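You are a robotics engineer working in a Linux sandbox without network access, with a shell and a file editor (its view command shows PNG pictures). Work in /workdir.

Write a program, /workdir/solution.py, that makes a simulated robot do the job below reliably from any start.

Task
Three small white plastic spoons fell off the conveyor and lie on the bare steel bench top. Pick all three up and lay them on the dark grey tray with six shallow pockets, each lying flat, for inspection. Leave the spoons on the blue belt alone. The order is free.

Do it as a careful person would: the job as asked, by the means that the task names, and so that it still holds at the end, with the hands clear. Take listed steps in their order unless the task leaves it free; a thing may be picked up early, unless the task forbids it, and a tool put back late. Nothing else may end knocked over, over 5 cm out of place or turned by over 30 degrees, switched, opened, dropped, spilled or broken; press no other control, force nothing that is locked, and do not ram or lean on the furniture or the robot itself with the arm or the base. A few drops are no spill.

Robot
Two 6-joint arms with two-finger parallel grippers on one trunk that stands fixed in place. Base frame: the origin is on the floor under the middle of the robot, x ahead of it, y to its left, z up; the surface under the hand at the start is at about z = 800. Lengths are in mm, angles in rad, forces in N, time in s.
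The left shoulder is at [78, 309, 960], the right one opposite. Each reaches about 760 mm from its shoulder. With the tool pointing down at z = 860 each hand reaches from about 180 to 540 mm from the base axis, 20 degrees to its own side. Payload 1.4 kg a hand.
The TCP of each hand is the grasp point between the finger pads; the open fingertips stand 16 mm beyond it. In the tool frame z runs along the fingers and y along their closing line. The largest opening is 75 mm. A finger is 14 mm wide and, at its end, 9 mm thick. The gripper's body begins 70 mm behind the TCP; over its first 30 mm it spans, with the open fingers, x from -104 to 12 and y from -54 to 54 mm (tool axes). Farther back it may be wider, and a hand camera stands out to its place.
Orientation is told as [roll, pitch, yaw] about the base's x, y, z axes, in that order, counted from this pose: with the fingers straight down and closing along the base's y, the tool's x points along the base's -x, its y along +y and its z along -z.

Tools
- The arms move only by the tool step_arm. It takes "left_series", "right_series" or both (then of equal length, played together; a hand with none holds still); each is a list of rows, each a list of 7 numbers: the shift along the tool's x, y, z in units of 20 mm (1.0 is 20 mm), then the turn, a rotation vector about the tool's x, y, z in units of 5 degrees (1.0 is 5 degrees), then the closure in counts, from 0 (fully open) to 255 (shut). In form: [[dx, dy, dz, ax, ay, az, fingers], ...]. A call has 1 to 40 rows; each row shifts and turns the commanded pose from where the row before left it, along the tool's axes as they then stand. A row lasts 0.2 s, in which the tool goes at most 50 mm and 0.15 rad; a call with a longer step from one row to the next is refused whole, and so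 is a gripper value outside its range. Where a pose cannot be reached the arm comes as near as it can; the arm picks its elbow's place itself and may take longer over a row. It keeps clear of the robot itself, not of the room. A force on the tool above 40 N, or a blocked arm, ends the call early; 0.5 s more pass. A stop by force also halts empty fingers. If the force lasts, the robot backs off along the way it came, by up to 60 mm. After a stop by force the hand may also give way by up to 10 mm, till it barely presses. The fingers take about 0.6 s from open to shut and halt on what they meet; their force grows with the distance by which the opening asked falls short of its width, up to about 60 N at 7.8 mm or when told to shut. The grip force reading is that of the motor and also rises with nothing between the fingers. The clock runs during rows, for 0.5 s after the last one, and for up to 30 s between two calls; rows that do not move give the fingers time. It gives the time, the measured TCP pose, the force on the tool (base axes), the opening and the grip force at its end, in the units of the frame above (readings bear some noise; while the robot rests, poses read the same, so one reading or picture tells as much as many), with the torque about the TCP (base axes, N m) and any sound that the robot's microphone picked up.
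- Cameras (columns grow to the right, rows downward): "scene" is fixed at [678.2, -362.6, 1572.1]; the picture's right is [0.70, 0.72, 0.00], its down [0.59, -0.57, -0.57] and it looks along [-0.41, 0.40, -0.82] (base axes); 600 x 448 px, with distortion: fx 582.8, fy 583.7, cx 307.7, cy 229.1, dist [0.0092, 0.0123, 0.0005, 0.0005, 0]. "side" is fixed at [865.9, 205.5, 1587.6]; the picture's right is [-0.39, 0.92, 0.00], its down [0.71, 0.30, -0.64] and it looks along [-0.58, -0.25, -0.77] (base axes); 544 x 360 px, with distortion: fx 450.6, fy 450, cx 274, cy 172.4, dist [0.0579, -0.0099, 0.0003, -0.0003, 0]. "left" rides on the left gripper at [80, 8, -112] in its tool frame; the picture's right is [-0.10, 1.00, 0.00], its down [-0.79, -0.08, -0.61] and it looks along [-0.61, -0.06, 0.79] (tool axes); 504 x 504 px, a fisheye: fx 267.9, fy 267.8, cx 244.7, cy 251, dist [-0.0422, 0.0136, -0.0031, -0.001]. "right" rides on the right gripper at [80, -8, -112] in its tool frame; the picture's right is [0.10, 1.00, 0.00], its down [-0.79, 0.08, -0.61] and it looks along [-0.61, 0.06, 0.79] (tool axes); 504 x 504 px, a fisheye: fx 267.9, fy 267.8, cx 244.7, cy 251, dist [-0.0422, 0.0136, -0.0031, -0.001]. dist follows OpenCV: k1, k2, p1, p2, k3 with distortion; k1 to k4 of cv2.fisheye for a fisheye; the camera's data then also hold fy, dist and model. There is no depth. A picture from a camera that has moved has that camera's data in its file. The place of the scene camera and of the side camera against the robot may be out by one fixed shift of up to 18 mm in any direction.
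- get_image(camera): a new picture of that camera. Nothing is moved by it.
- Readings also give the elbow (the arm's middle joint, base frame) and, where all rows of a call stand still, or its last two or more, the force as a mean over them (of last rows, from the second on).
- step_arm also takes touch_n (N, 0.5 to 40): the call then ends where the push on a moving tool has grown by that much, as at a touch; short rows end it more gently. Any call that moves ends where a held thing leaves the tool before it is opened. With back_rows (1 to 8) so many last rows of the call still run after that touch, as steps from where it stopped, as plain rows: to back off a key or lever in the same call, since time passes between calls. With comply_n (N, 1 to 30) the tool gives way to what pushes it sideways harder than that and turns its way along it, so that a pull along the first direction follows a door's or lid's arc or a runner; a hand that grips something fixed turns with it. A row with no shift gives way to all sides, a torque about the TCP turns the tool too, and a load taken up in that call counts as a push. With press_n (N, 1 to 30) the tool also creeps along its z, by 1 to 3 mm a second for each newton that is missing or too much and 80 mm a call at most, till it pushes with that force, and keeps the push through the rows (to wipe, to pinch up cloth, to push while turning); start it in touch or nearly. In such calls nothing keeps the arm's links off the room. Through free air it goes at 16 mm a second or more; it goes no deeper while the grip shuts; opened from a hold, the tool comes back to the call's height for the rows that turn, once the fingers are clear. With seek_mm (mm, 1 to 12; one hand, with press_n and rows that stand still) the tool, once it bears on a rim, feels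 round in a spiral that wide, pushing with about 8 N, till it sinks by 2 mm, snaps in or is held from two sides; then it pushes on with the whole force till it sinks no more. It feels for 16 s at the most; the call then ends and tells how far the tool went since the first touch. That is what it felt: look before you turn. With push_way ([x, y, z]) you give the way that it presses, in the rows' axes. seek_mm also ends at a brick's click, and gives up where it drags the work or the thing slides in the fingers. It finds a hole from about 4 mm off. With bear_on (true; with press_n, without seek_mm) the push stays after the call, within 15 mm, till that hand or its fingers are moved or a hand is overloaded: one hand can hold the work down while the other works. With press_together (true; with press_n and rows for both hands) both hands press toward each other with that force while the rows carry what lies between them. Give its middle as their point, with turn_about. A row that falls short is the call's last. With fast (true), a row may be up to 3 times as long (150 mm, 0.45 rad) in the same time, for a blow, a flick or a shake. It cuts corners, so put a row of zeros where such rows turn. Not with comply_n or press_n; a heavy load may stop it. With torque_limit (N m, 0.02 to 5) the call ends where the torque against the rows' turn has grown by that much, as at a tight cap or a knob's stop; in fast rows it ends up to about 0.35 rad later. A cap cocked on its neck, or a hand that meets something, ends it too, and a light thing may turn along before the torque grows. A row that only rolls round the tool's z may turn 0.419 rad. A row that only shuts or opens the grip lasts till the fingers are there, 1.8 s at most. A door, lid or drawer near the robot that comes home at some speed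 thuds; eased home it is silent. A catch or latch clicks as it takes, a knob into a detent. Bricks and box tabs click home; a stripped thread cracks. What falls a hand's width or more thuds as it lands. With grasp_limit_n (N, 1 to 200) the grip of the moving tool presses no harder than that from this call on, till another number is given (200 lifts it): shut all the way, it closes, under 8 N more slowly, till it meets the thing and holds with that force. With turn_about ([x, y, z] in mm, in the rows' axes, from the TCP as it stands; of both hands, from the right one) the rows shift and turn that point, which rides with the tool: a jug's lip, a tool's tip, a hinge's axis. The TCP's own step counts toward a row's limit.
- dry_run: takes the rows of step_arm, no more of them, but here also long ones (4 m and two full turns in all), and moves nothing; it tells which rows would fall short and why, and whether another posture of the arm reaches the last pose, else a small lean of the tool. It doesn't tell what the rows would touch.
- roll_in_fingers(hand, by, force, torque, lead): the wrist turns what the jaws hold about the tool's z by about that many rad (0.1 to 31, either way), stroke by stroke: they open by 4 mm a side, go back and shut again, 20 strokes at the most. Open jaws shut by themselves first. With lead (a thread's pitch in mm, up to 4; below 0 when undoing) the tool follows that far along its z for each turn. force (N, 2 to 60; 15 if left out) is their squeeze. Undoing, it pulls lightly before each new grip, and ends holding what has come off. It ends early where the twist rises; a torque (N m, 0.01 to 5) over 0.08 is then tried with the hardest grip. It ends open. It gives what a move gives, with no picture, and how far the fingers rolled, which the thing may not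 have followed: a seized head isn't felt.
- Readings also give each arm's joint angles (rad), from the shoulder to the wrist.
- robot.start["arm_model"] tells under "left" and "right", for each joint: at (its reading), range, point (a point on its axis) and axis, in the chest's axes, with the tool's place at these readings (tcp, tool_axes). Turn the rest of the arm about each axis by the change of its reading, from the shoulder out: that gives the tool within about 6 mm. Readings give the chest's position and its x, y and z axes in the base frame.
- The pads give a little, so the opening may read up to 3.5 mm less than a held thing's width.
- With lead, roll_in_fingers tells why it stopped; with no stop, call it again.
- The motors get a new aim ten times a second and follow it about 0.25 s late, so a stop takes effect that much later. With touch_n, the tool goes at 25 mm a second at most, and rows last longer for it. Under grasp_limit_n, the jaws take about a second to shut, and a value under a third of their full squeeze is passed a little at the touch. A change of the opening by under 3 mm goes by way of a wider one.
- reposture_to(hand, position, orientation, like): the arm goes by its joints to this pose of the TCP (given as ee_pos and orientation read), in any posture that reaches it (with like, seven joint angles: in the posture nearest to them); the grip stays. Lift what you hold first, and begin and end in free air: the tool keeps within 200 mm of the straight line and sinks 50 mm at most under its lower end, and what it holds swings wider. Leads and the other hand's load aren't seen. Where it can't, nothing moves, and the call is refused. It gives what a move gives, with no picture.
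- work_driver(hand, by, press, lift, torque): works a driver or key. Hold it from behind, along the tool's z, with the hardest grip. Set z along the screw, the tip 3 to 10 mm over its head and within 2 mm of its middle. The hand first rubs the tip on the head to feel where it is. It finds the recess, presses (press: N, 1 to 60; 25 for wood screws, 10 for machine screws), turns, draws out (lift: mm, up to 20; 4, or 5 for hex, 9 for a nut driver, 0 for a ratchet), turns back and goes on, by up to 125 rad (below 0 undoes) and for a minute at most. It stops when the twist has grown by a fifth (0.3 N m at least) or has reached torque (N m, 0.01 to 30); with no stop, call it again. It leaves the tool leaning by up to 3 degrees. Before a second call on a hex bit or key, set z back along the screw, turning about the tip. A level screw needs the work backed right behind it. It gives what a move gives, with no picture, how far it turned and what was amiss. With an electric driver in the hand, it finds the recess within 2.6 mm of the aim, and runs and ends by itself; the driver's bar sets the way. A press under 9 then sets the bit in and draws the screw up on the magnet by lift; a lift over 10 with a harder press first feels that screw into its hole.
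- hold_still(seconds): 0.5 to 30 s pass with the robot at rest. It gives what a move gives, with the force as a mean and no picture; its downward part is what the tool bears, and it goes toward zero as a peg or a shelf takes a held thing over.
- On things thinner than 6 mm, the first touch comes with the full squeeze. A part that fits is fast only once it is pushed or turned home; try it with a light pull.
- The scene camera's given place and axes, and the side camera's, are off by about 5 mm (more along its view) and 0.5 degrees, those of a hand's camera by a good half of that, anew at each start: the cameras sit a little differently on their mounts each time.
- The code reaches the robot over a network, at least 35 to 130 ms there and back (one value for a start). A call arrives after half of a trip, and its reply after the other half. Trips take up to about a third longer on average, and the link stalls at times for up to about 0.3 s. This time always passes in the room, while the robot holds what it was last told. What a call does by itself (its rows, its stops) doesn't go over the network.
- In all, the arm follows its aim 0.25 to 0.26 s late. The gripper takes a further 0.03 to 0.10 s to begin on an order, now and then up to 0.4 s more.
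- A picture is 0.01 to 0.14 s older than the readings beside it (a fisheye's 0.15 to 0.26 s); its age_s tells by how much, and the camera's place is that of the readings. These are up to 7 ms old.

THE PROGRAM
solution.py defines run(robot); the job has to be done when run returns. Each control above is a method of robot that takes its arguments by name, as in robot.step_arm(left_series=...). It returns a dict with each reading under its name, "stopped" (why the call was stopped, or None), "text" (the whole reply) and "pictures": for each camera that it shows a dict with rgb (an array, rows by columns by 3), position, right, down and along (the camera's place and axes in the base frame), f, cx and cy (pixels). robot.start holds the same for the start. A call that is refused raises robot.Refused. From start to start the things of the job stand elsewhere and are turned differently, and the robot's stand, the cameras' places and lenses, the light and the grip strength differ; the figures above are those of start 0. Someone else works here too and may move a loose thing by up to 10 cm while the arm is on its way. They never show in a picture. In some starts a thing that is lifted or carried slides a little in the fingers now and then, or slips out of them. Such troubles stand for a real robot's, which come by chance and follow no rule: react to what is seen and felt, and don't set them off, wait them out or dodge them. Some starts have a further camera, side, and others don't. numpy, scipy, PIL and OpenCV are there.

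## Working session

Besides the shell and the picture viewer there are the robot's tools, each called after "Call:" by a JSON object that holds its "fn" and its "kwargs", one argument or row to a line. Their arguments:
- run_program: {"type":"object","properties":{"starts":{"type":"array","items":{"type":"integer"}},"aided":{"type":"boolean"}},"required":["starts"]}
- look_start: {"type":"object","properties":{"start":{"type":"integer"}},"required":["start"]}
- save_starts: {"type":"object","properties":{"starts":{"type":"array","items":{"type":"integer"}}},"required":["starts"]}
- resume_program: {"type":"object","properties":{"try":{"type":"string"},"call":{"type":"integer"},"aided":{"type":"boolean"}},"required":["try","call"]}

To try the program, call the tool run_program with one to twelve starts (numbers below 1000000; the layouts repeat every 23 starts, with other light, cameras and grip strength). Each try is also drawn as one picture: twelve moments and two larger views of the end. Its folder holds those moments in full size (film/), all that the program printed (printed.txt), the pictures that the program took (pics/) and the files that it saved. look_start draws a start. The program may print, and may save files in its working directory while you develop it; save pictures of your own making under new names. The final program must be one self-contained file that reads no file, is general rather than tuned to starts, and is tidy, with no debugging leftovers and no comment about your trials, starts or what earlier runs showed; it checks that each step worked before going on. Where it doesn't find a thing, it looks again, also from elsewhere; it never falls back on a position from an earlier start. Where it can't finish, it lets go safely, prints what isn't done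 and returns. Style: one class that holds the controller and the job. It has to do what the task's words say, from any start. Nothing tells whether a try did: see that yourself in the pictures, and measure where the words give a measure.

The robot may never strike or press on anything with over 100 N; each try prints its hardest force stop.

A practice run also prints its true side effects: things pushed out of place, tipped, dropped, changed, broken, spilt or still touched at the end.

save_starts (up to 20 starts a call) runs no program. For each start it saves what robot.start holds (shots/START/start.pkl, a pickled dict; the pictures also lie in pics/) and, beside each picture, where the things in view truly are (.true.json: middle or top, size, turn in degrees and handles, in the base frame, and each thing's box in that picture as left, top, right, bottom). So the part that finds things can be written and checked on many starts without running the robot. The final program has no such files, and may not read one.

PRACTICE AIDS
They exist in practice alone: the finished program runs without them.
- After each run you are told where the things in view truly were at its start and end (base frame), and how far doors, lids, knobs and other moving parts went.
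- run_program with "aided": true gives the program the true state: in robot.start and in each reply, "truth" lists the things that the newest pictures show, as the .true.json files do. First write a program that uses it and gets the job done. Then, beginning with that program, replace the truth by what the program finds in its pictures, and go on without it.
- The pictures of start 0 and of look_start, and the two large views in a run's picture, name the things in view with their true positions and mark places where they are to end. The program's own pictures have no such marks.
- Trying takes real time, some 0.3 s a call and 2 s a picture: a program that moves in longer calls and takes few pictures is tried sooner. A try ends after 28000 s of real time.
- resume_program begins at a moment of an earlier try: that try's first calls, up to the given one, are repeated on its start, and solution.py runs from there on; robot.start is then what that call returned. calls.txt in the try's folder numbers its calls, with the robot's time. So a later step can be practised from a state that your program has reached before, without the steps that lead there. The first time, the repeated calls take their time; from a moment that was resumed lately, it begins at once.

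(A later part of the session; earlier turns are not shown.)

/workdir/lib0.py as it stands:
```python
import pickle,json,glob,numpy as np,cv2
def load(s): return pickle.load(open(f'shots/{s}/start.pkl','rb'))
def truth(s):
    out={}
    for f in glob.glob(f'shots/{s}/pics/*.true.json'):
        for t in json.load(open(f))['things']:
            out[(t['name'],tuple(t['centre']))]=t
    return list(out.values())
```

View /workdir/v/a.png

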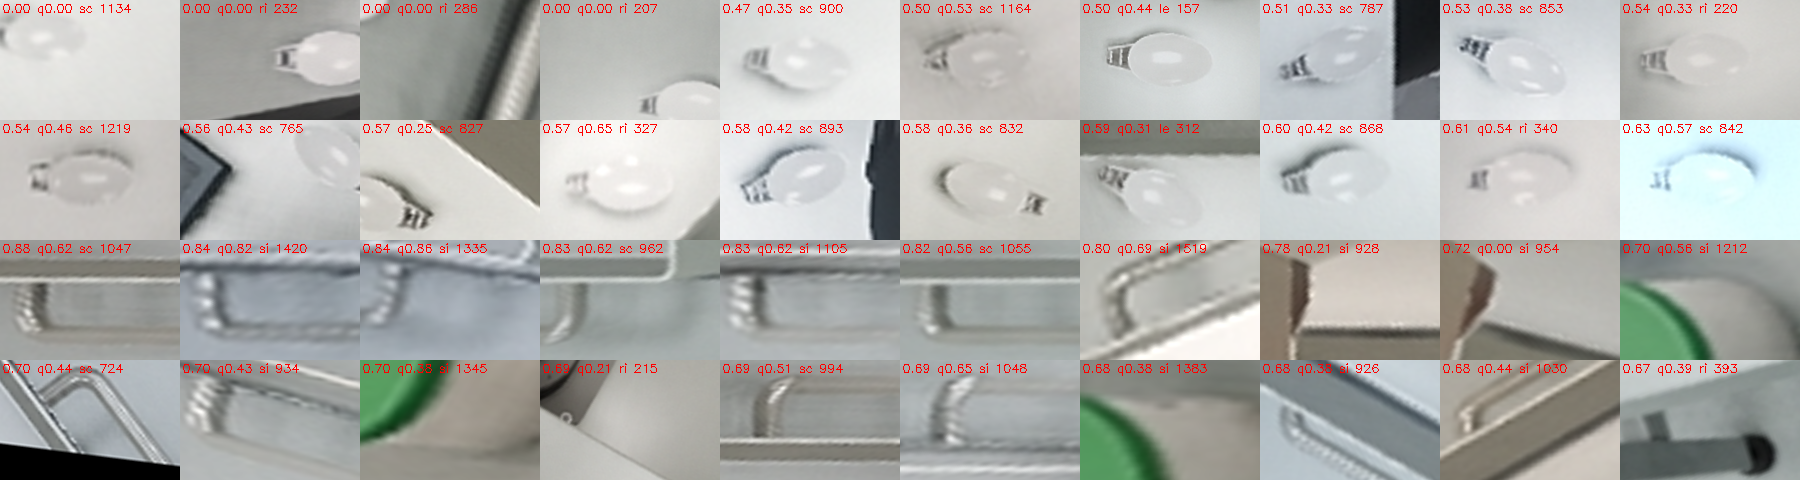

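```bash
cd /workdir; ls; cat src/a_head.py
```

```text
dev.py
exp2.py
exp_base.py
fits.pkl
geo.py
kin.py
layouts.txt
lib0.py
pics
rec.pkl
runs
shots
solution.py
src
start0
t1.py
t10.py
t2.py
t3.py
t4.py
t5.py
t6.py
t7.py
t8.py
t9.py
trayfit.py
v
"""Pick the three fallen spoons off the bench and lay each in a pocket of the sample tray.

Lengths are in mm and angles in rad.  A pose is a 4 x 4 matrix.
"""
import math
from types import SimpleNamespace

import cv2
import numpy as np
from scipy.ndimage import map_coordinates, maximum_filter
from scipy.optimize import least_squares
from scipy.spatial.transform import Rotation

HANDS = ("left", "right")
SIDE = {"left": 1.0, "right": -1.0}
SPOONS = 3

BENCH_Z = 800.0
SEARCH_AREA = ((150.0, 690.0), (-430.0, 430.0))   # x and y range of the bench within reach

TRAY_SIZE = (152.2, 124.3)
TRAY_HEIGHT = 11.0
TRAY_Z = BENCH_Z + TRAY_HEIGHT
POCKET_SIZE = (64.5, 31.6)
POCKETS = np.array([(36.2 * i, 38.85 * j) for i in (-1, 1) for j in (-1, 0, 1)])

BOWL = (21.0, 13.0)        # half length and half width of a spoon's bowl
STUB = 10.0                # how far the handle's stub stands out from the bowl
RIM_HEIGHT = 5.5           # height of the bowl's rim over what the spoon lies on

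TIP = 16.0                 # the fingertips stand this far beyond the TCP
TIP_CORNER = (7.5, 1.8, 14.5)   # a fingertip's corner as the hand camera sees it, from the pad
FINGER_HULLS = (
    ((8, -1, 17), (8, 4, 17), (-5, -1, 15), (10, 10, -17), (-22, -1, -20), (10, -1, -17)),
    ((10, 10, -17), (0, 32, -45), (10, 27, -68), (10, -1, -68), (-60, -1, -55), (-22, -1, -20)),
)
TOOL_DOWN = np.diag([-1.0, 1.0, -1.0])


# ---------------------------------------------------------------- geometry

def pose(rotation=np.eye(3), position=(0, 0, 0)):
    matrix = np.eye(4)
    matrix[:3, :3], matrix[:3, 3] = rotation, position
    return matrix


def turn(vector):
    return cv2.Rodrigues(np.asarray(vector, float))[0]


def turn_vector(rotation):
    return Rotation.from_matrix(rotation).as_rotvec()


def nudge(x):
    """The pose of a small motion: three shifts, then a rotation vector."""
    return pose(turn(x[3:6]), x[:3])


def flat_pose(x, y, z, yaw):
    return pose(turn((0, 0, yaw)), (x, y, z))


def apply(matrix, points):
    return np.asarray(points, float) @ matrix[:3, :3].T + matrix[:3, 3]


def inverse(matrix):
    return pose(matrix[:3, :3].T, -matrix[:3, :3].T @ matrix[:3, 3])


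def heading(matrix):
    """Yaw of a pose, taken from its y axis, which stays level when a tool leans."""
    return math.atan2(-matrix[0, 1], matrix[1, 1])


def wrap(angle, period=2 * math.pi):
    return (angle + period / 2) % period - period / 2


def gap(a, b):
    """Level distance between two poses."""
    return float(np.linalg.norm(a[:2, 3] - b[:2, 3]))


def arm_chain(start, hand):
    """The moving joints of an arm, in the base frame."""
    model = start["arm_model"][hand]
    chest = pose(np.array(start["chest axes"]).T, start["chest position"])
    axes = np.array(model["axis"], float) @ chest[:3, :3].T
    used = np.linalg.norm(axes, axis=1) > 0.5
    return SimpleNamespace(
        used=used, at=np.array(model["at"])[used], limits=np.array(model["range"])[used],
        points=apply(chest, model["point"])[used],
        axes=axes[used] / np.linalg.norm(axes[used], axis=1, keepdims=True),
        tool=chest @ pose(np.array(model["tool_axes"]).T, model["tcp"]))


def forward(chain, joints):
    """Tool pose and Jacobian at these joint angles."""
    link, points, axes = np.eye(4), [], []
    for point, axis, angle in zip(chain.points, chain.axes, joints - chain.at):
        points.append(apply(link, point))
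        axes.append(link[:3, :3] @ axis)
        rotation = turn(axis * angle)
        link = link @ pose(rotation, point - rotation @ point)
    tool = link @ chain.tool
    return tool, np.hstack([np.cross(axes, tool[:3, 3] - np.array(points)), axes]).T


# ---------------------------------------------------------------- cameras

def make_view(picture):
    axes = np.array([picture["right"], picture["down"], picture["along"]], float).T
    grey = cv2.cvtColor(np.ascontiguousarray(picture["rgb"]), cv2.COLOR_RGB2GRAY).astype(np.float32)
    view = SimpleNamespace(
        grey=grey, pose=pose(Rotation.from_matrix(axes).as_matrix(), picture["position"]),
        focal=np.array([picture["f"], picture.get("fy", picture["f"])], float),
        centre=np.array([picture["cx"], picture["cy"]], float),
        dist=np.array(picture.get("dist", np.zeros(5)), float),
        fisheye=picture.get("model") == "fisheye",
        clear=np.zeros(grey.shape, np.uint8))
    view.clear[3:-3, 3:-3] = 1
    if view.fisheye:
        rows, columns = np.indices(grey.shape)
        view.clear[np.hypot(columns - view.centre[0], rows - view.centre[1]) > view.focal[0]] = 0
    return view


def pixels(view, points, frame=None):
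    """Where points appear; frame takes them to the camera's axes (default: base points)."""
    x, y, z = np.moveaxis(apply(inverse(view.pose) if frame is None else frame, points), -1, 0)
    k = view.dist
    if view.fisheye:
        radius = np.hypot(x, y) + 1e-9
        angle = np.arctan2(radius, z)
        a2 = np.minimum(angle, 1.3) ** 2
        scale = angle * (1 + a2 * (k[0] + a2 * (k[1] + a2 * (k[2] + a2 * k[3])))) / radius
        u, v = x * scale, y * scale
    else:
        x, y = x / np.maximum(z, 1.0), y / np.maximum(z, 1.0)
        r2 = np.minimum(x * x + y * y, 1.0)
        scale = 1 + r2 * (k[0] + r2 * (k[1] + r2 * k[4]))
        u = x * scale + 2 * k[2] * x * y + k[3] * (r2 + 2 * x * x)
        v = y * scale + 2 * k[3] * x * y + k[2] * (r2 + 2 * y * y)
    return np.stack([u, v], -1) * view.focal + view.centre


def sample(image, uv, order=1):
    return map_coordinates(image, [uv[..., 1], uv[..., 0]], order=order)


def hide_gripper(view, tool_in_camera, opening, margin=1):
    """Mark the part of a hand camera's picture that its own gripper covers."""
    hidden = np.zeros_like(view.clear)
    for side in (-1, 1):
        for hull in FINGER_HULLS:
            corners = (np.array(hull, float) + (0, opening / 2, 0)) * (1, side, 1)
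            outline = cv2.convexHull(np.round(pixels(view, corners, tool_in_camera)).astype(np.int32))
            cv2.fillConvexPoly(hidden, outline, 1)
    hidden[int(pixels(view, (10, 0, -58), tool_in_camera)[1]):] = 1
    view.clear[cv2.dilate(hidden, np.ones((2 * margin + 1,) * 2, np.uint8)) > 0] = 0


def top_view(view, area, z, step):
    """The picture laid flat on the plane z: brightness, validity, and the x and y of its cells."""
    xs, ys = (np.arange(low, high, step) for low, high in area)
    x, y = np.meshgrid(xs, ys)
    uv = pixels(view, np.stack([x, y, np.full_like(x, z)], -1)).astype(np.float32)
    grey = cv2.remap(view.grey, uv, None, cv2.INTER_LINEAR, borderMode=cv2.BORDER_REPLICATE)
    clear = cv2.remap(view.clear, uv, None, cv2.INTER_NEAREST)
    return grey, clear.astype(np.float32), xs, ys


def stencil_grid(radius, step, yaw):
    """Coordinates along and across yaw for the cells of a square stencil."""
    ticks = np.arange(-round(radius / step), round(radius / step) + 1) * step
    x, y = np.meshgrid(ticks, ticks)
    return x * math.cos(yaw) + y * math.sin(yaw), y * math.cos(yaw) - x * math.sin(yaw)


def correlate(image, stencil):
    return cv2.filter2D(image, -1, stencil.astype(np.float32), borderType=cv2.BORDER_CONSTANT)


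def peaks(scores, yaws, xs, ys, z, spacing, least, most):
    """Best local maxima of a stack of score maps, as (score, pose)."""
    best = scores.max(0)
    cells = np.argwhere((best == maximum_filter(best, int(spacing / (xs[1] - xs[0])))) & (best > least))
    cells = sorted(map(tuple, cells), key=lambda cell: -best[cell])[:most]
    return [(float(best[i, j]), flat_pose(xs[j], ys[i], z, yaws[scores[:, i, j].argmax()])) for i, j in cells]


def find_edges(view, image, frame, points, normals, signs, reach):
    """Search across model edges for the steepest rise (sign 1) or fall (-1) along their normals."""
    uv = pixels(view, points, frame)
    along = pixels(view, points + np.cross((0, 0, 1), normals), frame) - uv
    along /= np.linalg.norm(along, axis=1, keepdims=True) + 1e-9
    across = along[:, ::-1] * (1, -1)
    across *= np.sign(np.sum((pixels(view, points + normals, frame) - uv) * across, 1, keepdims=True))
    offsets = np.arange(-reach - 1, reach + 1.01, 0.5)
    line = uv[:, None] + offsets[:, None] * across[:, None]
    profile = np.mean([sample(image, line + shift * along[:, None]) for shift in (-1, 0, 1)], 0)
    slope = (profile[:, 4:] - profile[:, :-4]) * np.reshape(signs, (-1, 1))
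    index = np.clip(slope.argmax(1), 1, slope.shape[1] - 2)
    before, peak, after = (slope[np.arange(len(index)), index + i] for i in (-1, 0, 1))
    fine = 0.25 * (before - after) / np.minimum(before - 2 * peak + after, -1e-6)
    offset = offsets[2:-2][index] + np.clip(fine, -0.5, 0.5)
    return SimpleNamespace(
        uv=uv + offset[:, None] * across, across=across,
        strength=np.where((peak >= before) & (peak >= after), peak, 0.0),
        seen=sample(view.clear, line, 0).all(1))


def fit_edges(view, frame, points, edges, use, prior_frame, spread, tolerance):
    """Move a model, tied to prior_frame by spread, onto found edges; gives its frame and the misses."""
    def misses(x):
        uv = pixels(view, points[use], prior_frame @ nudge(x * spread))
        return np.sum((uv - edges.uv[use]) * edges.across[use], 1)

    moved = inverse(prior_frame) @ frame
    x = np.r_[moved[:3, 3], turn_vector(moved[:3, :3])] / spread
    for _ in range(5):
        miss = misses(x)
        slope = np.stack([(misses(x + 1e-3 * e) - miss) / 1e-3 for e in np.eye(6)], 1)
        weighted = slope.T / (1 + (miss / tolerance) ** 2) / tolerance ** 2 / 4
        x = x - np.linalg.solve(weighted @ slope + np.eye(6), weighted @ miss + x)
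    return prior_frame @ nudge(x * spread), misses(x)
```

```bash
cd /workdir; cat src/b_tray.py src/c_spoon.py; cat dev.py
```

```text
# ---------------------------------------------------------------- the tray

def rectangle_edges(centre, size, spacing):
    """Points on a rectangle's sides and their outward normals."""
    points, normals = [], []
    for axis in (0, 1):
        span = size[1 - axis] / 2 - 4
        for side in (-1, 1):
            for offset in np.linspace(-span, span, int(2 * span / spacing) + 1):
                normal = np.eye(3)[axis] * side
                points.append(np.r_[centre, 0] + normal * size[axis] / 2 + np.eye(3)[1 - axis] * offset)
                normals.append(normal)
    return np.array(points), np.array(normals)


def tray_candidates(view, area):
    """Dark grey patches of the tray's size in brighter surroundings."""
    step, half = 4.0, np.array(TRAY_SIZE) / 2
    grey, clear, xs, ys = top_view(view, area, TRAY_Z - 3, step)
    if clear.sum() < 200:
        return []
    share = grey / (np.percentile(grey[clear > 0], 75) + 1)
    bright = np.interp(share, (0.6, 0.75), (0, 1)).astype(np.float32) * clear
    dark = np.interp(share, (0.1, 0.22, 0.6, 0.75), (0, 1, 1, 0)).astype(np.float32) * clear
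    yaws, scores = np.arange(0, math.pi, math.pi / 36), []
    for yaw in yaws:
        u, v = stencil_grid(124, step, yaw)
        outside = np.maximum(abs(u) - half[0], abs(v) - half[1])
        score = 1.0
        for image, stencil in ((dark, outside < 0), (bright, (outside > 0) & (outside < 20))):
            score = score * correlate(image, stencil) / np.maximum(correlate(clear, stencil), 0.6 * stencil.sum())
        scores.append(score)
    return [place for _, place in peaks(np.array(scores), yaws, xs, ys, TRAY_Z, 70, 0.25, 5)]


def fit_tray(view, guess):
    """The tray's pose in the camera's axes, fitted to its outline and ribs; None if it does not fit."""
    prior = frame = inverse(view.pose) @ guess
    spread = np.array([30, 30, 15, 0.08, 0.08, 0.2])
    rim, rim_normals = rectangle_edges((0, 0), TRAY_SIZE, 5)
    pockets = [rectangle_edges(centre, POCKET_SIZE, 5) for centre in POCKETS]
    shades = []
    for points, rank in ((np.vstack([rim * size for size in (0.3, 0.5, 0.7)]), 55), (rim + 18 * rim_normals, 60)):
        uv = pixels(view, points, frame)
        values = sample(view.grey, uv)[sample(view.clear, uv, 0) > 0]
        if len(values) < 25:
            return None
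        shades.append(np.percentile(values, rank))
    dark, bright = shades
    if bright < 1.2 * dark:
        return None
    outline_image = np.clip((view.grey - dark) / (bright - dark), 0.3, 0.65)
    level = np.log(view.grey + 15)
    scale = view.focal[0] / np.linalg.norm(frame[:3, 3])

    for reach in (16, 10, 6, 4):
        facing = np.sum((inverse(frame)[:3, 3] - rim) * rim_normals, 1) > 0
        points = rim - np.outer(facing, (0, 0, TRAY_HEIGHT))
        edges = find_edges(view, outline_image, frame, points, rim_normals, 1, max(3, round(reach * scale)))
        use = edges.seen & (edges.strength > 0.1)
        if use.sum() < 20:
            return None
        frame, _ = fit_edges(view, frame, points, edges, use, prior, spread, max(0.7, reach * scale / 5))

    filled = sample(view.grey, pixels(view, np.c_[POCKETS, np.zeros(6)], frame)) > (dark + bright) / 2
    parts = [(rim, rim_normals)] + [part for part, full in zip(pockets, filled) if not full]
    points, normals = (np.vstack(column) for column in zip(*parts))
    on_rim = np.arange(len(points)) < len(rim)
    for reach in (3.5, 2.5, 1.5, 1.2):
        eye = inverse(frame)[:3, 3] - points
        facing = np.sum(eye * normals, 1) / eye[:, 2] * on_rim
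        edges = find_edges(view, level, frame, points, normals, np.where(facing > 0, -1, 1),
                           max(2, round(reach * scale)))
        seen = edges.seen & ((facing <= 0) | (facing > 0.4))
        use = seen & (edges.strength > 0.05)
        if use.sum() < 60:
            return None
        frame, misses = fit_edges(view, frame, points, edges, use, prior, spread, max(0.4, reach * scale / 4))
    quality = np.sum(abs(misses) < 0.9) / seen.sum()
    if quality < 0.7:
        return None
    return SimpleNamespace(frame=frame, quality=quality, edges=int(use.sum()), dark=dark, bright=bright)


def find_tray(view, area):
    for guess in tray_candidates(view, area):
        for variant in ((0, 0, 0, 0), (0, 0, 0, math.pi / 2), (0, 16, 0, math.pi / 2), (0, -16, 0, math.pi / 2)):
            fit = fit_tray(view, guess @ flat_pose(*variant))
            if fit:
                return fit
    return None


# ---------------------------------------------------------------- spoons
# A spoon's pose has its origin in the middle of the bowl's rim and its x axis away from the stub.

def bowl_rim(count, opening=0.0):
    """Points round the bowl's rim, leaving out an opening at the stub, and their outward normals."""
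    angle = np.linspace(opening - math.pi, math.pi - opening, count)
    points = np.c_[BOWL[0] * np.cos(angle), BOWL[1] * np.sin(angle), np.zeros(count)]
    normals = points / (BOWL[0] ** 2, BOWL[1] ** 2, 1)
    return points, normals / np.linalg.norm(normals, axis=1, keepdims=True)


def spoon_candidates(view, area, z, on_bench=True):
    """Pale ovals with a ribbed stub at one end, as (score, pose); on_bench asks for bare steel round them."""
    step, border = 1.5, 32
    grey, clear, xs, ys = top_view(view, [(low - border * step, high + border * step) for low, high in area], z, step)
    clear = cv2.erode(clear, np.ones((3, 3), np.uint8))
    level = cv2.GaussianBlur(np.log(grey + 15), (0, 0), 0.6)
    slope_x, slope_y = (cv2.Sobel(level, -1, dx, 1 - dx) / (8 * step) for dx in (1, 0))
    steepness = np.hypot(slope_x, slope_y) + 1e-6
    edge = clear * steepness / (steepness + 0.004)
    disc = cv2.getStructuringElement(cv2.MORPH_ELLIPSE, (7, 7))
    marks = np.maximum(cv2.morphologyEx(level, cv2.MORPH_BLACKHAT, disc) - 0.015, 0)
    marks = cv2.blur(marks * clear / (marks + 0.07), (5, 5))

    steel = np.percentile(view.grey[view.clear > 0], 70)
    radius = np.hypot(*stencil_grid(46, step, 0))
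    core, ring = radius < 10, (radius > 32) & (radius < 46)
    pale = np.clip(grey / steel / 0.2 - 2.5, 0, 1) * clear
    penalty = correlate(1 - pale + marks, core / core.sum())
    if on_bench:
        bare = correlate(pale * (steepness < 0.009), ring) / np.maximum(correlate(clear, ring), 0.4 * ring.sum())
        penalty += 2 * np.maximum(0.65 - bare, 0)

    def shifted(image, point):
        dx, dy = (border + round(value / step) for value in point[:2])
        return image[dy:dy + grey.shape[0] - 2 * border, dx:dx + grey.shape[1] - 2 * border]

    inward = np.arctan2(-slope_y, -slope_x)
    facing = [cv2.GaussianBlur(edge * (np.maximum(np.cos(inward - k * math.pi / 12), 0) ** 6), (0, 0), 0.6)
              for k in range(24)]
    points, normals = bowl_rim(37)
    yaws, scores = [], []
    for yaw in np.arange(0, math.pi, math.pi / 24):
        turned = flat_pose(0, 0, 0, yaw)
        bins = np.round((np.arctan2(normals[:, 1], normals[:, 0]) + yaw) / (math.pi / 12)).astype(int) % 24
        rim = apply(turned, points[1:])
        oval = sum(shifted(facing[k], point) for k, point in zip(bins[1:], rim))
        oval /= np.maximum(sum(shifted(clear, point) for point in rim), 0.8 * len(rim))
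        for end in (1, -1):
            stub = shifted(marks, apply(turned, (-end * (BOWL[0] + STUB / 2), 0, 0)))
            yaws.append(yaw if end > 0 else yaw - math.pi)
            scores.append(oval + np.minimum(0.5 * stub, oval) - shifted(penalty, (0, 0)))
    return peaks(np.array(scores), yaws, xs[border:], ys[border:], z, 36, 0.2, 8)


def fit_bowl(view, guess, spread):
    """The bowl's pose in the camera's axes, fitted to its rim, and the share of the rim that fits."""
    points, normals = bowl_rim(72, 0.45)
    prior = frame = guess
    level = np.log(view.grey + 15)
    scale = view.focal[0] / np.linalg.norm(frame[:3, 3])
    for reach in (3.0, 2.0, 1.2, 1.0):
        edges = find_edges(view, level, frame, points, normals, -1, max(2, round(reach * scale)))
        use = edges.seen & (edges.strength > 0.015)
        if use.sum() < 20:
            return guess, 0.0
        frame, misses = fit_edges(view, frame, points, edges, use, prior, np.array(spread), max(0.4, reach * scale / 5))
    return frame, float(np.sum(abs(misses) < 0.8) / max(edges.seen.sum(), 50))
import glob,pickle,time,sys,os
exec(''.join(open(f).read() for f in sorted(glob.glob('src/[a-c]_*.py'))))
from geo import shots,sheet
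from lib0 import load,truth
def toolpose(read,h): return pose(Rotation.from_euler('xyz',read[h+'_orientation']).as_matrix()@TOOL_DOWN,read[h+'_ee_pos'])
def startshots(n):
    d=load(n); d['truth']=truth(n)
    return [dict(tag='start',cam=c,pic=p,read=d,truth=d['truth'],start=d,run=f'shots/{n}') for c,p in d['pictures'].items()]
def viewof(s,margin=6):
    v=make_view(s['pic'])
    if s['cam'] in HANDS: hide_gripper(v,inverse(v.pose)@toolpose(s['read'],s['cam']),s['read'][s['cam']+'_grip_width'],margin)
    return v
def calibrated(run):
    """shots of a run with hand cameras corrected through the joint model, in the true frame"""
    S=shots(run); F=pickle.load(open('fits.pkl','rb')); out=[]
    for h in HANDS:
        O=[f for f in F if f['run']==run and f['cam']==h and f['q']>.88 and f['n']>150]
        ch=arm_chain(S[0]['start'],h); tr=[t for t in S[0]['start']['truth'] if t['name']=='sample tray'][0]
        T0=flat_pose(*tr['centre'][:2],811,math.radians(tr['yaw']))
        def cor(x,read,P):
            q=np.array(read[h+'_joint angles'])[ch.used]
            return nudge([*x[6:9],0,0,0])@forward(ch,q+x[:6])[0]@inverse(forward(ch,q)[0])@P
        def errs(x):
            o_=[]
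            for o in O:
                W=cor(x,o['read'],o['pose'])@o['frame']
                if W[:3,0]@T0[:3,0]<0: W=W@flat_pose(0,0,0,math.pi)
                o_.append(np.r_[W[:3,3]-T0[:3,3],np.degrees(turn_vector(W[:3,:3]@T0[:3,:3].T))]/[1,1,1,.3,.3,.4])
            return np.ravel(o_)
        sp=np.r_[.015,.02,.02,.05,.04,.05,5,5,5]
        x=least_squares(lambda x:np.r_[errs(x),x/sp],np.zeros(9),x_scale=sp,loss='soft_l1',f_scale=1.5).x if O else np.zeros(9)
        for s in S:
            if s['cam']==h:
                s['view']=viewof(s); s['view'].pose=cor(x,s['read'],s['view'].pose)
    for s in S:
        if 'view' not in s: s['view']=viewof(s)
    return S
def patch(v,P,z,size=(70,44),res=.25,img=None):
    a,b=np.meshgrid(np.arange(-size[0]/2,size[0]/2,res),np.arange(-size[1]/2,size[1]/2,res))
    X=apply(P,np.stack([a,b,a*0],-1)); X[...,2]=z
    uv=pixels(v,X).astype(np.float32); return cv2.remap(v.grey if img is None else img,uv,None,cv2.INTER_CUBIC)
```

```bash
cd /workdir; cat kin.py geo.py exp_base.py; cat t6.py; cat layouts.txt | head -80
```

```text
import numpy as np, math
from scipy.spatial.transform import Rotation as Rot
R0=np.diag([-1.,1,-1])
def rot(rpy): return Rot.from_euler('xyz',rpy).as_matrix()@R0
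def rodr(v):
    import cv2
    return cv2.Rodrigues(np.asarray(v,float))[0]
class Arm:
    def __init__(s,start,h):
        m=start['arm_model'][h]; k=[i for i,a in enumerate(m['axis']) if np.linalg.norm(a)>.5]; s.k=k
        A=np.array(start['chest axes']).T; c=np.array(start['chest position'])
        s.at=np.array(m['at'])[k]; s.rng=np.array(m['range'])[k]
        s.pt=np.array(m['point'])[k]@A.T+c; s.ax=np.array(m['axis'])[k]@A.T
        s.ax/=np.linalg.norm(s.ax,axis=1)[:,None]
        s.tcp=A@m['tcp']+c; s.R=A@np.array(m['tool_axes']).T
    def fk(s,q):
        R=np.eye(3); t=np.zeros(3); P=[];X=[]
        for i in range(6):
            P.append(R@s.pt[i]+t); X.append(R@s.ax[i])
            Q=rodr(s.ax[i]*(q[i]-s.at[i])); t=t+R@(s.pt[i]-Q@s.pt[i]); R=R@Q
        p=R@s.tcp+t; P=np.array(P);X=np.array(X)
        return p,R@s.R,np.vstack([np.cross(X,p-P).T,X.T])
    def ik(s,p,R,q=None):
        q=s.at.copy() if q is None else np.array(q)
        W=np.array([1,1,1,200,200,200.])
        for _ in range(60):
            a,B,J=s.fk(q); e=np.r_[p-a,Rot.from_matrix(R@B.T).as_rotvec()]*W
            if np.linalg.norm(e)<.1: break
            J=J*W[:,None]; d=np.linalg.solve(J.T@J+100*np.eye(6),J.T@e)
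            q=np.clip(q+d*min(1,.4/abs(d).max()),s.rng[:,0],s.rng[:,1])
        return q,np.linalg.norm(e)
def tool(yaw,lean=0.,roll=0.):
    return Rot.from_euler('xyz',[roll,-lean,yaw]).as_matrix()@R0
def reach(arm,p,yaw,lean):
    base=arm.pt[0]; az=math.atan2(p[1]-base[1],p[0]-base[0])
    if abs(yaw-az)>2.4: return None
    q=arm.at.copy(); 
    a0=math.atan2(*(arm.pt[3]-base)[1::-1]); q[0]+=(az-a0)*arm.ax[0][2]
    q[1:]=[.7,2.0,.7,1.57,np.clip((yaw-az)*arm.ax[5][2],-2,2)]
    q,e=arm.ik(np.array(p,float),tool(yaw,lean),q)
    if e>1 or q[2]>2.85 or abs(q[5])>1.95: return None
    return q
import numpy as np, cv2, pickle, math, glob
from scipy.spatial.transform import Rotation as Rot
class Cam:
    def __init__(s,pic):
        s.pic=pic; s.rgb=pic['rgb']; s.pos=np.array(pic['position'],float)
        u,_,vt=np.linalg.svd(np.array([pic['right'],pic['down'],pic['along']]).T); s.R=u@vt
        s.f=np.array([pic['f'],pic.get('fy',pic['f'])]); s.c=np.array([pic['cx'],pic['cy']]); s.k=np.array(pic.get('dist',[0]*5),float); s.fish=pic.get('model')=='fisheye'
    def lens(s,q):
        x,y,z=q[...,0],q[...,1],q[...,2]; k=s.k
        if s.fish:
            r=np.hypot(x,y)+1e-9; t=np.arctan2(r,z); t2=t*t
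            g=t*(1+t2*(k[0]+t2*(k[1]+t2*(k[2]+t2*k[3]))))/r
            g=np.where(t<1.4,g,1e3)
            return np.stack([x*g,y*g],-1)*s.f+s.c
        z=np.maximum(z,1e-3); x=x/z;y=y/z;r2=np.minimum(x*x+y*y,4); g=1+r2*(k[0]+r2*(k[1]+r2*k[4]))
        return np.stack([x*g+2*k[2]*x*y+k[3]*(r2+2*x*x),y*g+k[2]*(r2+2*y*y)+2*k[3]*x*y],-1)*s.f+s.c
    def proj(s,P): return s.lens((np.asarray(P,float)-s.pos)@s.R)
    def ortho(s,c,yaw,size,res,z,img=None):
        a=(np.arange(int(size[0]/res))+.5)*res-size[0]/2; b=(np.arange(int(size[1]/res))+.5)*res-size[1]/2
        A,B=np.meshgrid(a,b); co,si=math.cos(yaw),math.sin(yaw)
        P=np.stack([c[0]+A*co-B*si,c[1]+A*si+B*co,A*0+z],-1); uv=s.proj(P).astype(np.float32)
        return cv2.remap(s.rgb if img is None else img,uv[...,0],uv[...,1],cv2.INTER_CUBIC)
def shots(run):
    L=pickle.load(open(run+'/log.pkl','rb')); last=L[0][1]; out=[]
    for t,o in L:
        if 'left_ee_pos' in o: last=o
        for c,p in o.get('pictures',{}).items(): out.append(dict(tag=t,cam=c,pic=p,read=last,truth=o.get('truth'),start=L[0][1],run=run))
    return out
def sheet(ims,n,name):
    ims=list(ims)
    while len(ims)%n: ims.append(ims[0]*0)
    cv2.imwrite(name,np.vstack([np.hstack(ims[i:i+n]) for i in range(0,len(ims),n)])[...,::-1])
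import numpy as np, pickle, math
from scipy.spatial.transform import Rotation as Rot
R0=np.diag([-1.,1,-1])
def rot(rpy): return Rot.from_euler('xyz',rpy).as_matrix()@R0
class X:
    def __init__(s,robot):
        s.r=robot; s.last=robot.start; s.log=[('start',robot.start)]
        s.cmd={h:[np.array(s.last[h+'_ee_pos']),rot(s.last[h+'_orientation'])] for h in('left','right')}
        s.g={'left':0,'right':0}
    def pose(s,h): return np.array(s.last[h+'_ee_pos']),rot(s.last[h+'_orientation'])
    def note(s,tag,h,o):
        s.log.append((tag,o))
        if h+'_ee_pos' in o:
            s.last=o
            print(tag,'t',o['clock'],'cmd',s.cmd[h][0].round(1),'pos',o[h+'_ee_pos'],'rpy',o[h+'_orientation'],'F',o[h+'_ft_force'],'w',o[h+'_grip_width'],o[h+'_grasp_force'],'stop',o['stopped'],list(o.get('pictures',{})))
    def go(s,h,p,R=None,g=None,step=30,tag='go',hold=0,**kw):
        p0,R0_=s.cmd[h]; R=R0_ if R is None else R; p=np.array(p,float)
        if g is not None: s.g[h]=g
        rv=Rot.from_matrix(R0_.T@R).as_rotvec()
        n=max(1,math.ceil(np.linalg.norm(p-p0)/step),math.ceil(np.linalg.norm(rv)/0.14))
        rows=[];Rc=R0_
        for i in range(n):
            rows.append(list(Rc.T@(p-p0)/n/20)+list(np.degrees(rv/n)/5)+[s.g[h]])
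            Rc=Rc@Rot.from_rotvec(rv/n).as_matrix()
        rows+=[[0]*6+[s.g[h]]]*hold
        rows=[[float(v) for v in r] for r in rows]
        o=s.r.step_arm(**{h+'_series':rows},**kw)
        s.cmd[h]=[p,R]; s.note(tag,h,o); return o
    def pic(s,c,tag='pic'):
        o=s.r.get_image(camera=c); s.log.append((tag,o)); return o
    def save(s): pickle.dump(s.log,open('log.pkl','wb'))
exec(open('dev.py').read())
np.set_printoptions(linewidth=200,suppress=True)
F=pickle.load(open('fits.pkl','rb'))
for run in sorted({f['run'] for f in F}):
  for h in HANDS:
    O=[f for f in F if f['run']==run and f['cam']==h and f['q']>.88 and f['n']>150]
    if len(O)<3: continue
    ch=arm_chain(O[0]['start'],h); tr=[t for t in O[0]['start']['truth'] if t['name']=='sample tray'][0]
    T0=flat_pose(*tr['centre'][:2],811,math.radians(tr['yaw']))
    def errs(x):
        out=[]
        for o in O:
            q=np.array(o['read'][h+'_joint angles'])[ch.used]
            C=forward(ch,q+x[:6])[0]@inverse(forward(ch,q)[0])@o['pose']@nudge(x[6:12])
            W=C@o['frame']; T=T0@nudge([x[12],x[13],0,0,0,x[14]])
            if W[:3,0]@T[:3,0]<0: W=W@flat_pose(0,0,0,math.pi)
            out.append(np.r_[W[:3,3]-T[:3,3],np.degrees(turn_vector(W[:3,:3]@T[:3,:3].T))])
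        return np.array(out)
    sp=np.r_[[.05]*6,2,2,2,.005,.005,.005,.5,.5,.008]
    r=least_squares(lambda x:np.r_[(errs(x)/[1,1,1,.3,.3,.2]).ravel(),x/sp],np.zeros(15),x_scale=sp)
    e=errs(r.x)
    print(run[9:],h[0],len(O),'dq',np.degrees(r.x[:6]).round(1),'mount',r.x[6:9].round(1),np.degrees(r.x[9:12]).round(1),'rms',np.sqrt((e**2).mean(0)).round(2),'max',abs(e).max(0).round(1))
    if abs(e).max()>3.4:
        for o,ee in zip(O,e):
            M=inverse(toolpose(o['read'],h))@o['pose']; W=o['pose']@o['frame']
            print('    ',o['tag'],o['read']['clock'],o['read'][h+'_ee_pos'],o['read'][h+'_joint angles'],M[:3,3].round(1),(W[:3,3]-T0[:3,3]).round(0),np.degrees(turn_vector(W[:3,:3]@flat_pose(0,0,0,-heading(W))[:3,:3]))[:2].round(1),o['read'][h+'_ft_force'])
0 ['scene', 'right', 'left', 'side'] [286.0, 434.0, 965.7] [340.5, -196.8, 967.1] [-0.0, 0.0, 960.1] [ 678.2 -362.6 1572.1] (448, 600, 3)
     batch card [551.0, 625.0, 801.0] [127.0, 76.0, 2.0] -86.0 0
     batch tub [671.0, 305.0, 829.0] [98.0, 98.0, 57.0] -90.0 0
     bench scale [601.0, 450.0, 821.0] [140.0, 190.0, 42.0] -90.0 0
     catch tray [704.0, -171.0, 825.0] [370.0, 201.0, 50.0] -90.0 0
     plastic spoon [538.0, 152.0, 803.0] [52.0, 26.0, 6.0] -21.0 0
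     plastic spoon [382.0, -265.0, 803.0] [52.0, 26.0, 6.0] 163.0 0
     plastic spoon [392.0, -158.0, 803.0] [52.0, 26.0, 6.0] 15.0 0
     sample cup [546.0, 300.0, 828.0] [84.0, 82.0, 55.0] -90.0 0
     sample tray [432.0, -23.0, 805.0] [152.0, 124.0, 11.0] -85.0 0
     scrap cup [625.0, -485.0, 828.0] [84.0, 82.0, 55.0] -90.0 0
     tub lid [671.0, 305.0, 856.0] [106.0, 106.0, 10.0] -90.0 0
1 ['scene', 'right', 'left', 'side'] [321.8, 86.0, 968.6] [303.9, -135.6, 967.7] [-0.0, -0.0, 959.9] [ 646.  -355.8 1485.3] (448, 600, 3)
     batch tub [685.0, 305.0, 829.0] [98.0, 98.0, 57.0] -90.0 0
     catch tray [654.0, -171.0, 825.0] [370.0, 201.0, 50.0] -90.0 0
     plastic spoon [303.0, 42.0, 803.0] [52.0, 26.0, 6.0] -76.0 0
     plastic spoon [402.0, -186.0, 803.0] [52.0, 26.0, 6.0] 151.0 0
     plastic spoon [294.0, -184.0, 803.0] [52.0, 26.0, 6.0] 162.0 0
     sample cup [560.0, 300.0, 828.0] [84.0, 82.0, 55.0] -90.0 0
     sample tray [457.0, 80.0, 805.0] [152.0, 124.0, 11.0] 174.0 0
     tub lid [685.0, 305.0, 856.0] [106.0, 106.0, 10.0] -90.0 0
2 ['scene', 'right', 'left', 'side'] [305.0, 132.4, 1005.6] [245.1, -115.4, 1022.6] [0.0, 0.0, 960.2] [ 476.2  580.4 1316.7] (448, 600, 3)
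     catch tray [604.0, -121.0, 825.0] [370.0, 201.0, 50.0] -90.0 0
     plastic spoon [426.0, 174.0, 803.0] [52.0, 26.0, 6.0] -16.0 0
     plastic spoon [466.0, -157.0, 803.0] [52.0, 26.0, 6.0] -73.0 0
     plastic spoon [342.0, -206.0, 803.0] [52.0, 26.0, 6.0] -46.0 0
     sample cup [535.0, 350.0, 828.0] [84.0, 82.0, 55.0] -90.0 0
     sample tray [404.0, 67.0, 805.0] [152.0, 124.0, 11.0] 170.0 0
     tub lid [660.0, 355.0, 856.0] [106.0, 106.0, 10.0] -90.0 0
3 ['scene', 'right', 'left', 'side'] [273.2, 5.4, 968.7] [331.2, -298.7, 966.9] [0.0, -0.0, 960.0] [  82.  -693.6 1369.7] (448, 600, 3)
     batch tub [565.0, 305.0, 829.0] [98.0, 98.0, 57.0] -90.0 0
     catch tray [604.0, -171.0, 825.0] [370.0, 201.0, 50.0] -90.0 0
     inspection dish [645.0, -475.0, 808.0] [135.0, 110.0, 16.0] -90.0 0
     plastic spoon [272.0, 61.0, 803.0] [52.0, 26.0, 6.0] -67.0 0
     plastic spoon [333.0, -265.0, 803.0] [52.0, 26.0, 6.0] -106.0 0
     plastic spoon [262.0, -317.0, 803.0] [52.0, 26.0, 6.0] 1.0 0
     sample cup [440.0, 300.0, 828.0] [84.0, 82.0, 55.0] -90.0 0
     sample tray [331.0, -84.0, 805.0] [152.0, 124.0, 11.0] -173.0 0
     scorched spoon [614.0, -506.0, 807.0] [52.0, 26.0, 6.0] 86.0 0
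     scrap cup [525.0, -485.0, 828.0] [84.0, 82.0, 55.0] -90.0 0
     tub lid [565.0, 305.0, 856.0] [106.0, 106.0, 10.0] -90.0 0
4 ['scene', 'right', 'left', 'side'] [272.1, -9.3, 969.6] [314.5, -301.2, 967.1] [0.0, -0.1, 960.1] [ 703.9 -333.5 1483.1] (448, 600, 3)
     catch tray [604.0, -171.0, 825.0] [370.0, 201.0, 50.0] -90.0 0
     inspection dish [645.0, -475.0, 808.0] [135.0, 110.0, 16.0] -90.0 0
     plastic spoon [244.0, 74.0, 803.0] [52.0, 26.0, 6.0] 175.0 0
     plastic spoon [392.0, -174.0, 803.0] [52.0, 26.0, 6.0] 179.0 0
     plastic spoon [353.0, -318.0, 803.0] [52.0, 26.0, 6.0] 174.0 0
     plastic spoon [717.0, -159.0, 903.0] [52.0, 26.0, 6.0] -125.0 180
     sample cup [496.0, 300.0, 828.0] [84.0, 82.0, 55.0] -90.0 0
     sample tray [275.0, -75.0, 805.0] [152.0, 124.0, 11.0] 179.0 0
     scorched spoon [614.0, -506.0, 807.0] [52.0, 26.0, 6.0] 86.0 0
     scrap cup [525.0, -485.0, 828.0] [84.0, 82.0, 55.0] -90.0 0
5 ['scene', 'right', 'left', 'side'] [246.8, 481.7, 965.8] [314.1, -110.8, 990.1] [0.0, 0.0, 960.1] [ 969.1  268.  1377.3] (448, 600, 3)
     batch card [501.0, 725.0, 801.0] [127.0, 76.0, 2.0] -86.0 0
     batch tub [621.0, 405.0, 829.0] [98.0, 98.0, 57.0] -90.0 0
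     bench scale [551.0, 550.0, 821.0] [140.0, 190.0, 42.0] -90.0 0
     catch tray [654.0, -71.0, 825.0] [370.0, 201.0, 50.0] -90.0 0
     plastic spoon [470.0, 235.0, 803.0] [52.0, 26.0, 6.0] 178.0 0
     plastic spoon [301.0, 5.0, 803.0] [52.0, 26.0, 6.0] 135.0 0
     plastic spoon [428.0, -97.0, 803.0] [52.0, 26.0, 6.0] 40.0 0
     sample cup [496.0, 400.0, 828.0] [84.0, 82.0, 55.0] -90.0 0
     sample tray [431.0, 44.0, 805.0] [152.0, 124.0, 11.0] 177.0 0
     scrap cup [575.0, -385.0, 828.0] [84.0, 82.0, 55.0] -90.0 0
     tub lid [621.0, 405.0, 856.0] [106.0, 106.0, 10.0] -90.0 0
6 ['scene', 'right', 'left', 'side'] [266.6, 455.5, 996.2] [311.0, -132.2, 971.1] [0.1, -0.1, 959.9] [ 683.4  641.8 1462.5] (448, 600, 3)
     batch card [554.0, 675.0, 801.0] [127.0, 76.0, 2.0] -86.0 0
     bench scale [604.0, 500.0, 821.0] [140.0, 190.0, 42.0] -90.0 0
     catch tray [654.0, -121.0, 825.0] [370.0, 201.0, 50.0] -90.0 0
     plastic spoon [382.0, 164.0, 803.0] [52.0, 26.0, 6.0] -175.0 0
     plastic spoon [493.0, -77.0, 803.0] [52.0, 26.0, 6.0] -93.0 0
     plastic spoon [421.0, -160.0, 803.0] [52.0, 26.0, 6.0] 141.0 0
     sample cup [549.0, 350.0, 828.0] [84.0, 82.0, 55.0] -90.0 0
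     sample tray [305.0, 14.0, 805.0] [152.0, 124.0, 11.0] 89.0 0
     scrap cup [575.0, -435.0, 828.0] [84.0, 82.0, 55.0] -90.0 0
     tub lid [674.0, 355.0, 856.0] [106.0, 106.0, 10.0] -90.0 0
7 ['scene', 'right', 'left', 'side'] [269.5, 47.3, 968.1] [297.3, -147.5, 1005.2] [0.1, -0.2, 959.9] [ 910.4   66.8 1440.4] (448, 600, 3)
     catch tray [654.0, -171.0, 825.0] [370.0, 201.0, 50.0] -90.0 0
     plastic spoon [383.0, 197.0, 803.0] [52.0, 26.0, 6.0] -5.0 0
     plastic spoon [481.0, -236.0, 803.0] [52.0, 26.0, 6.0] -109.0 0
     plastic spoon [279.0, -71.0, 803.0] [52.0, 26.0, 6.0] -65.0 0
```

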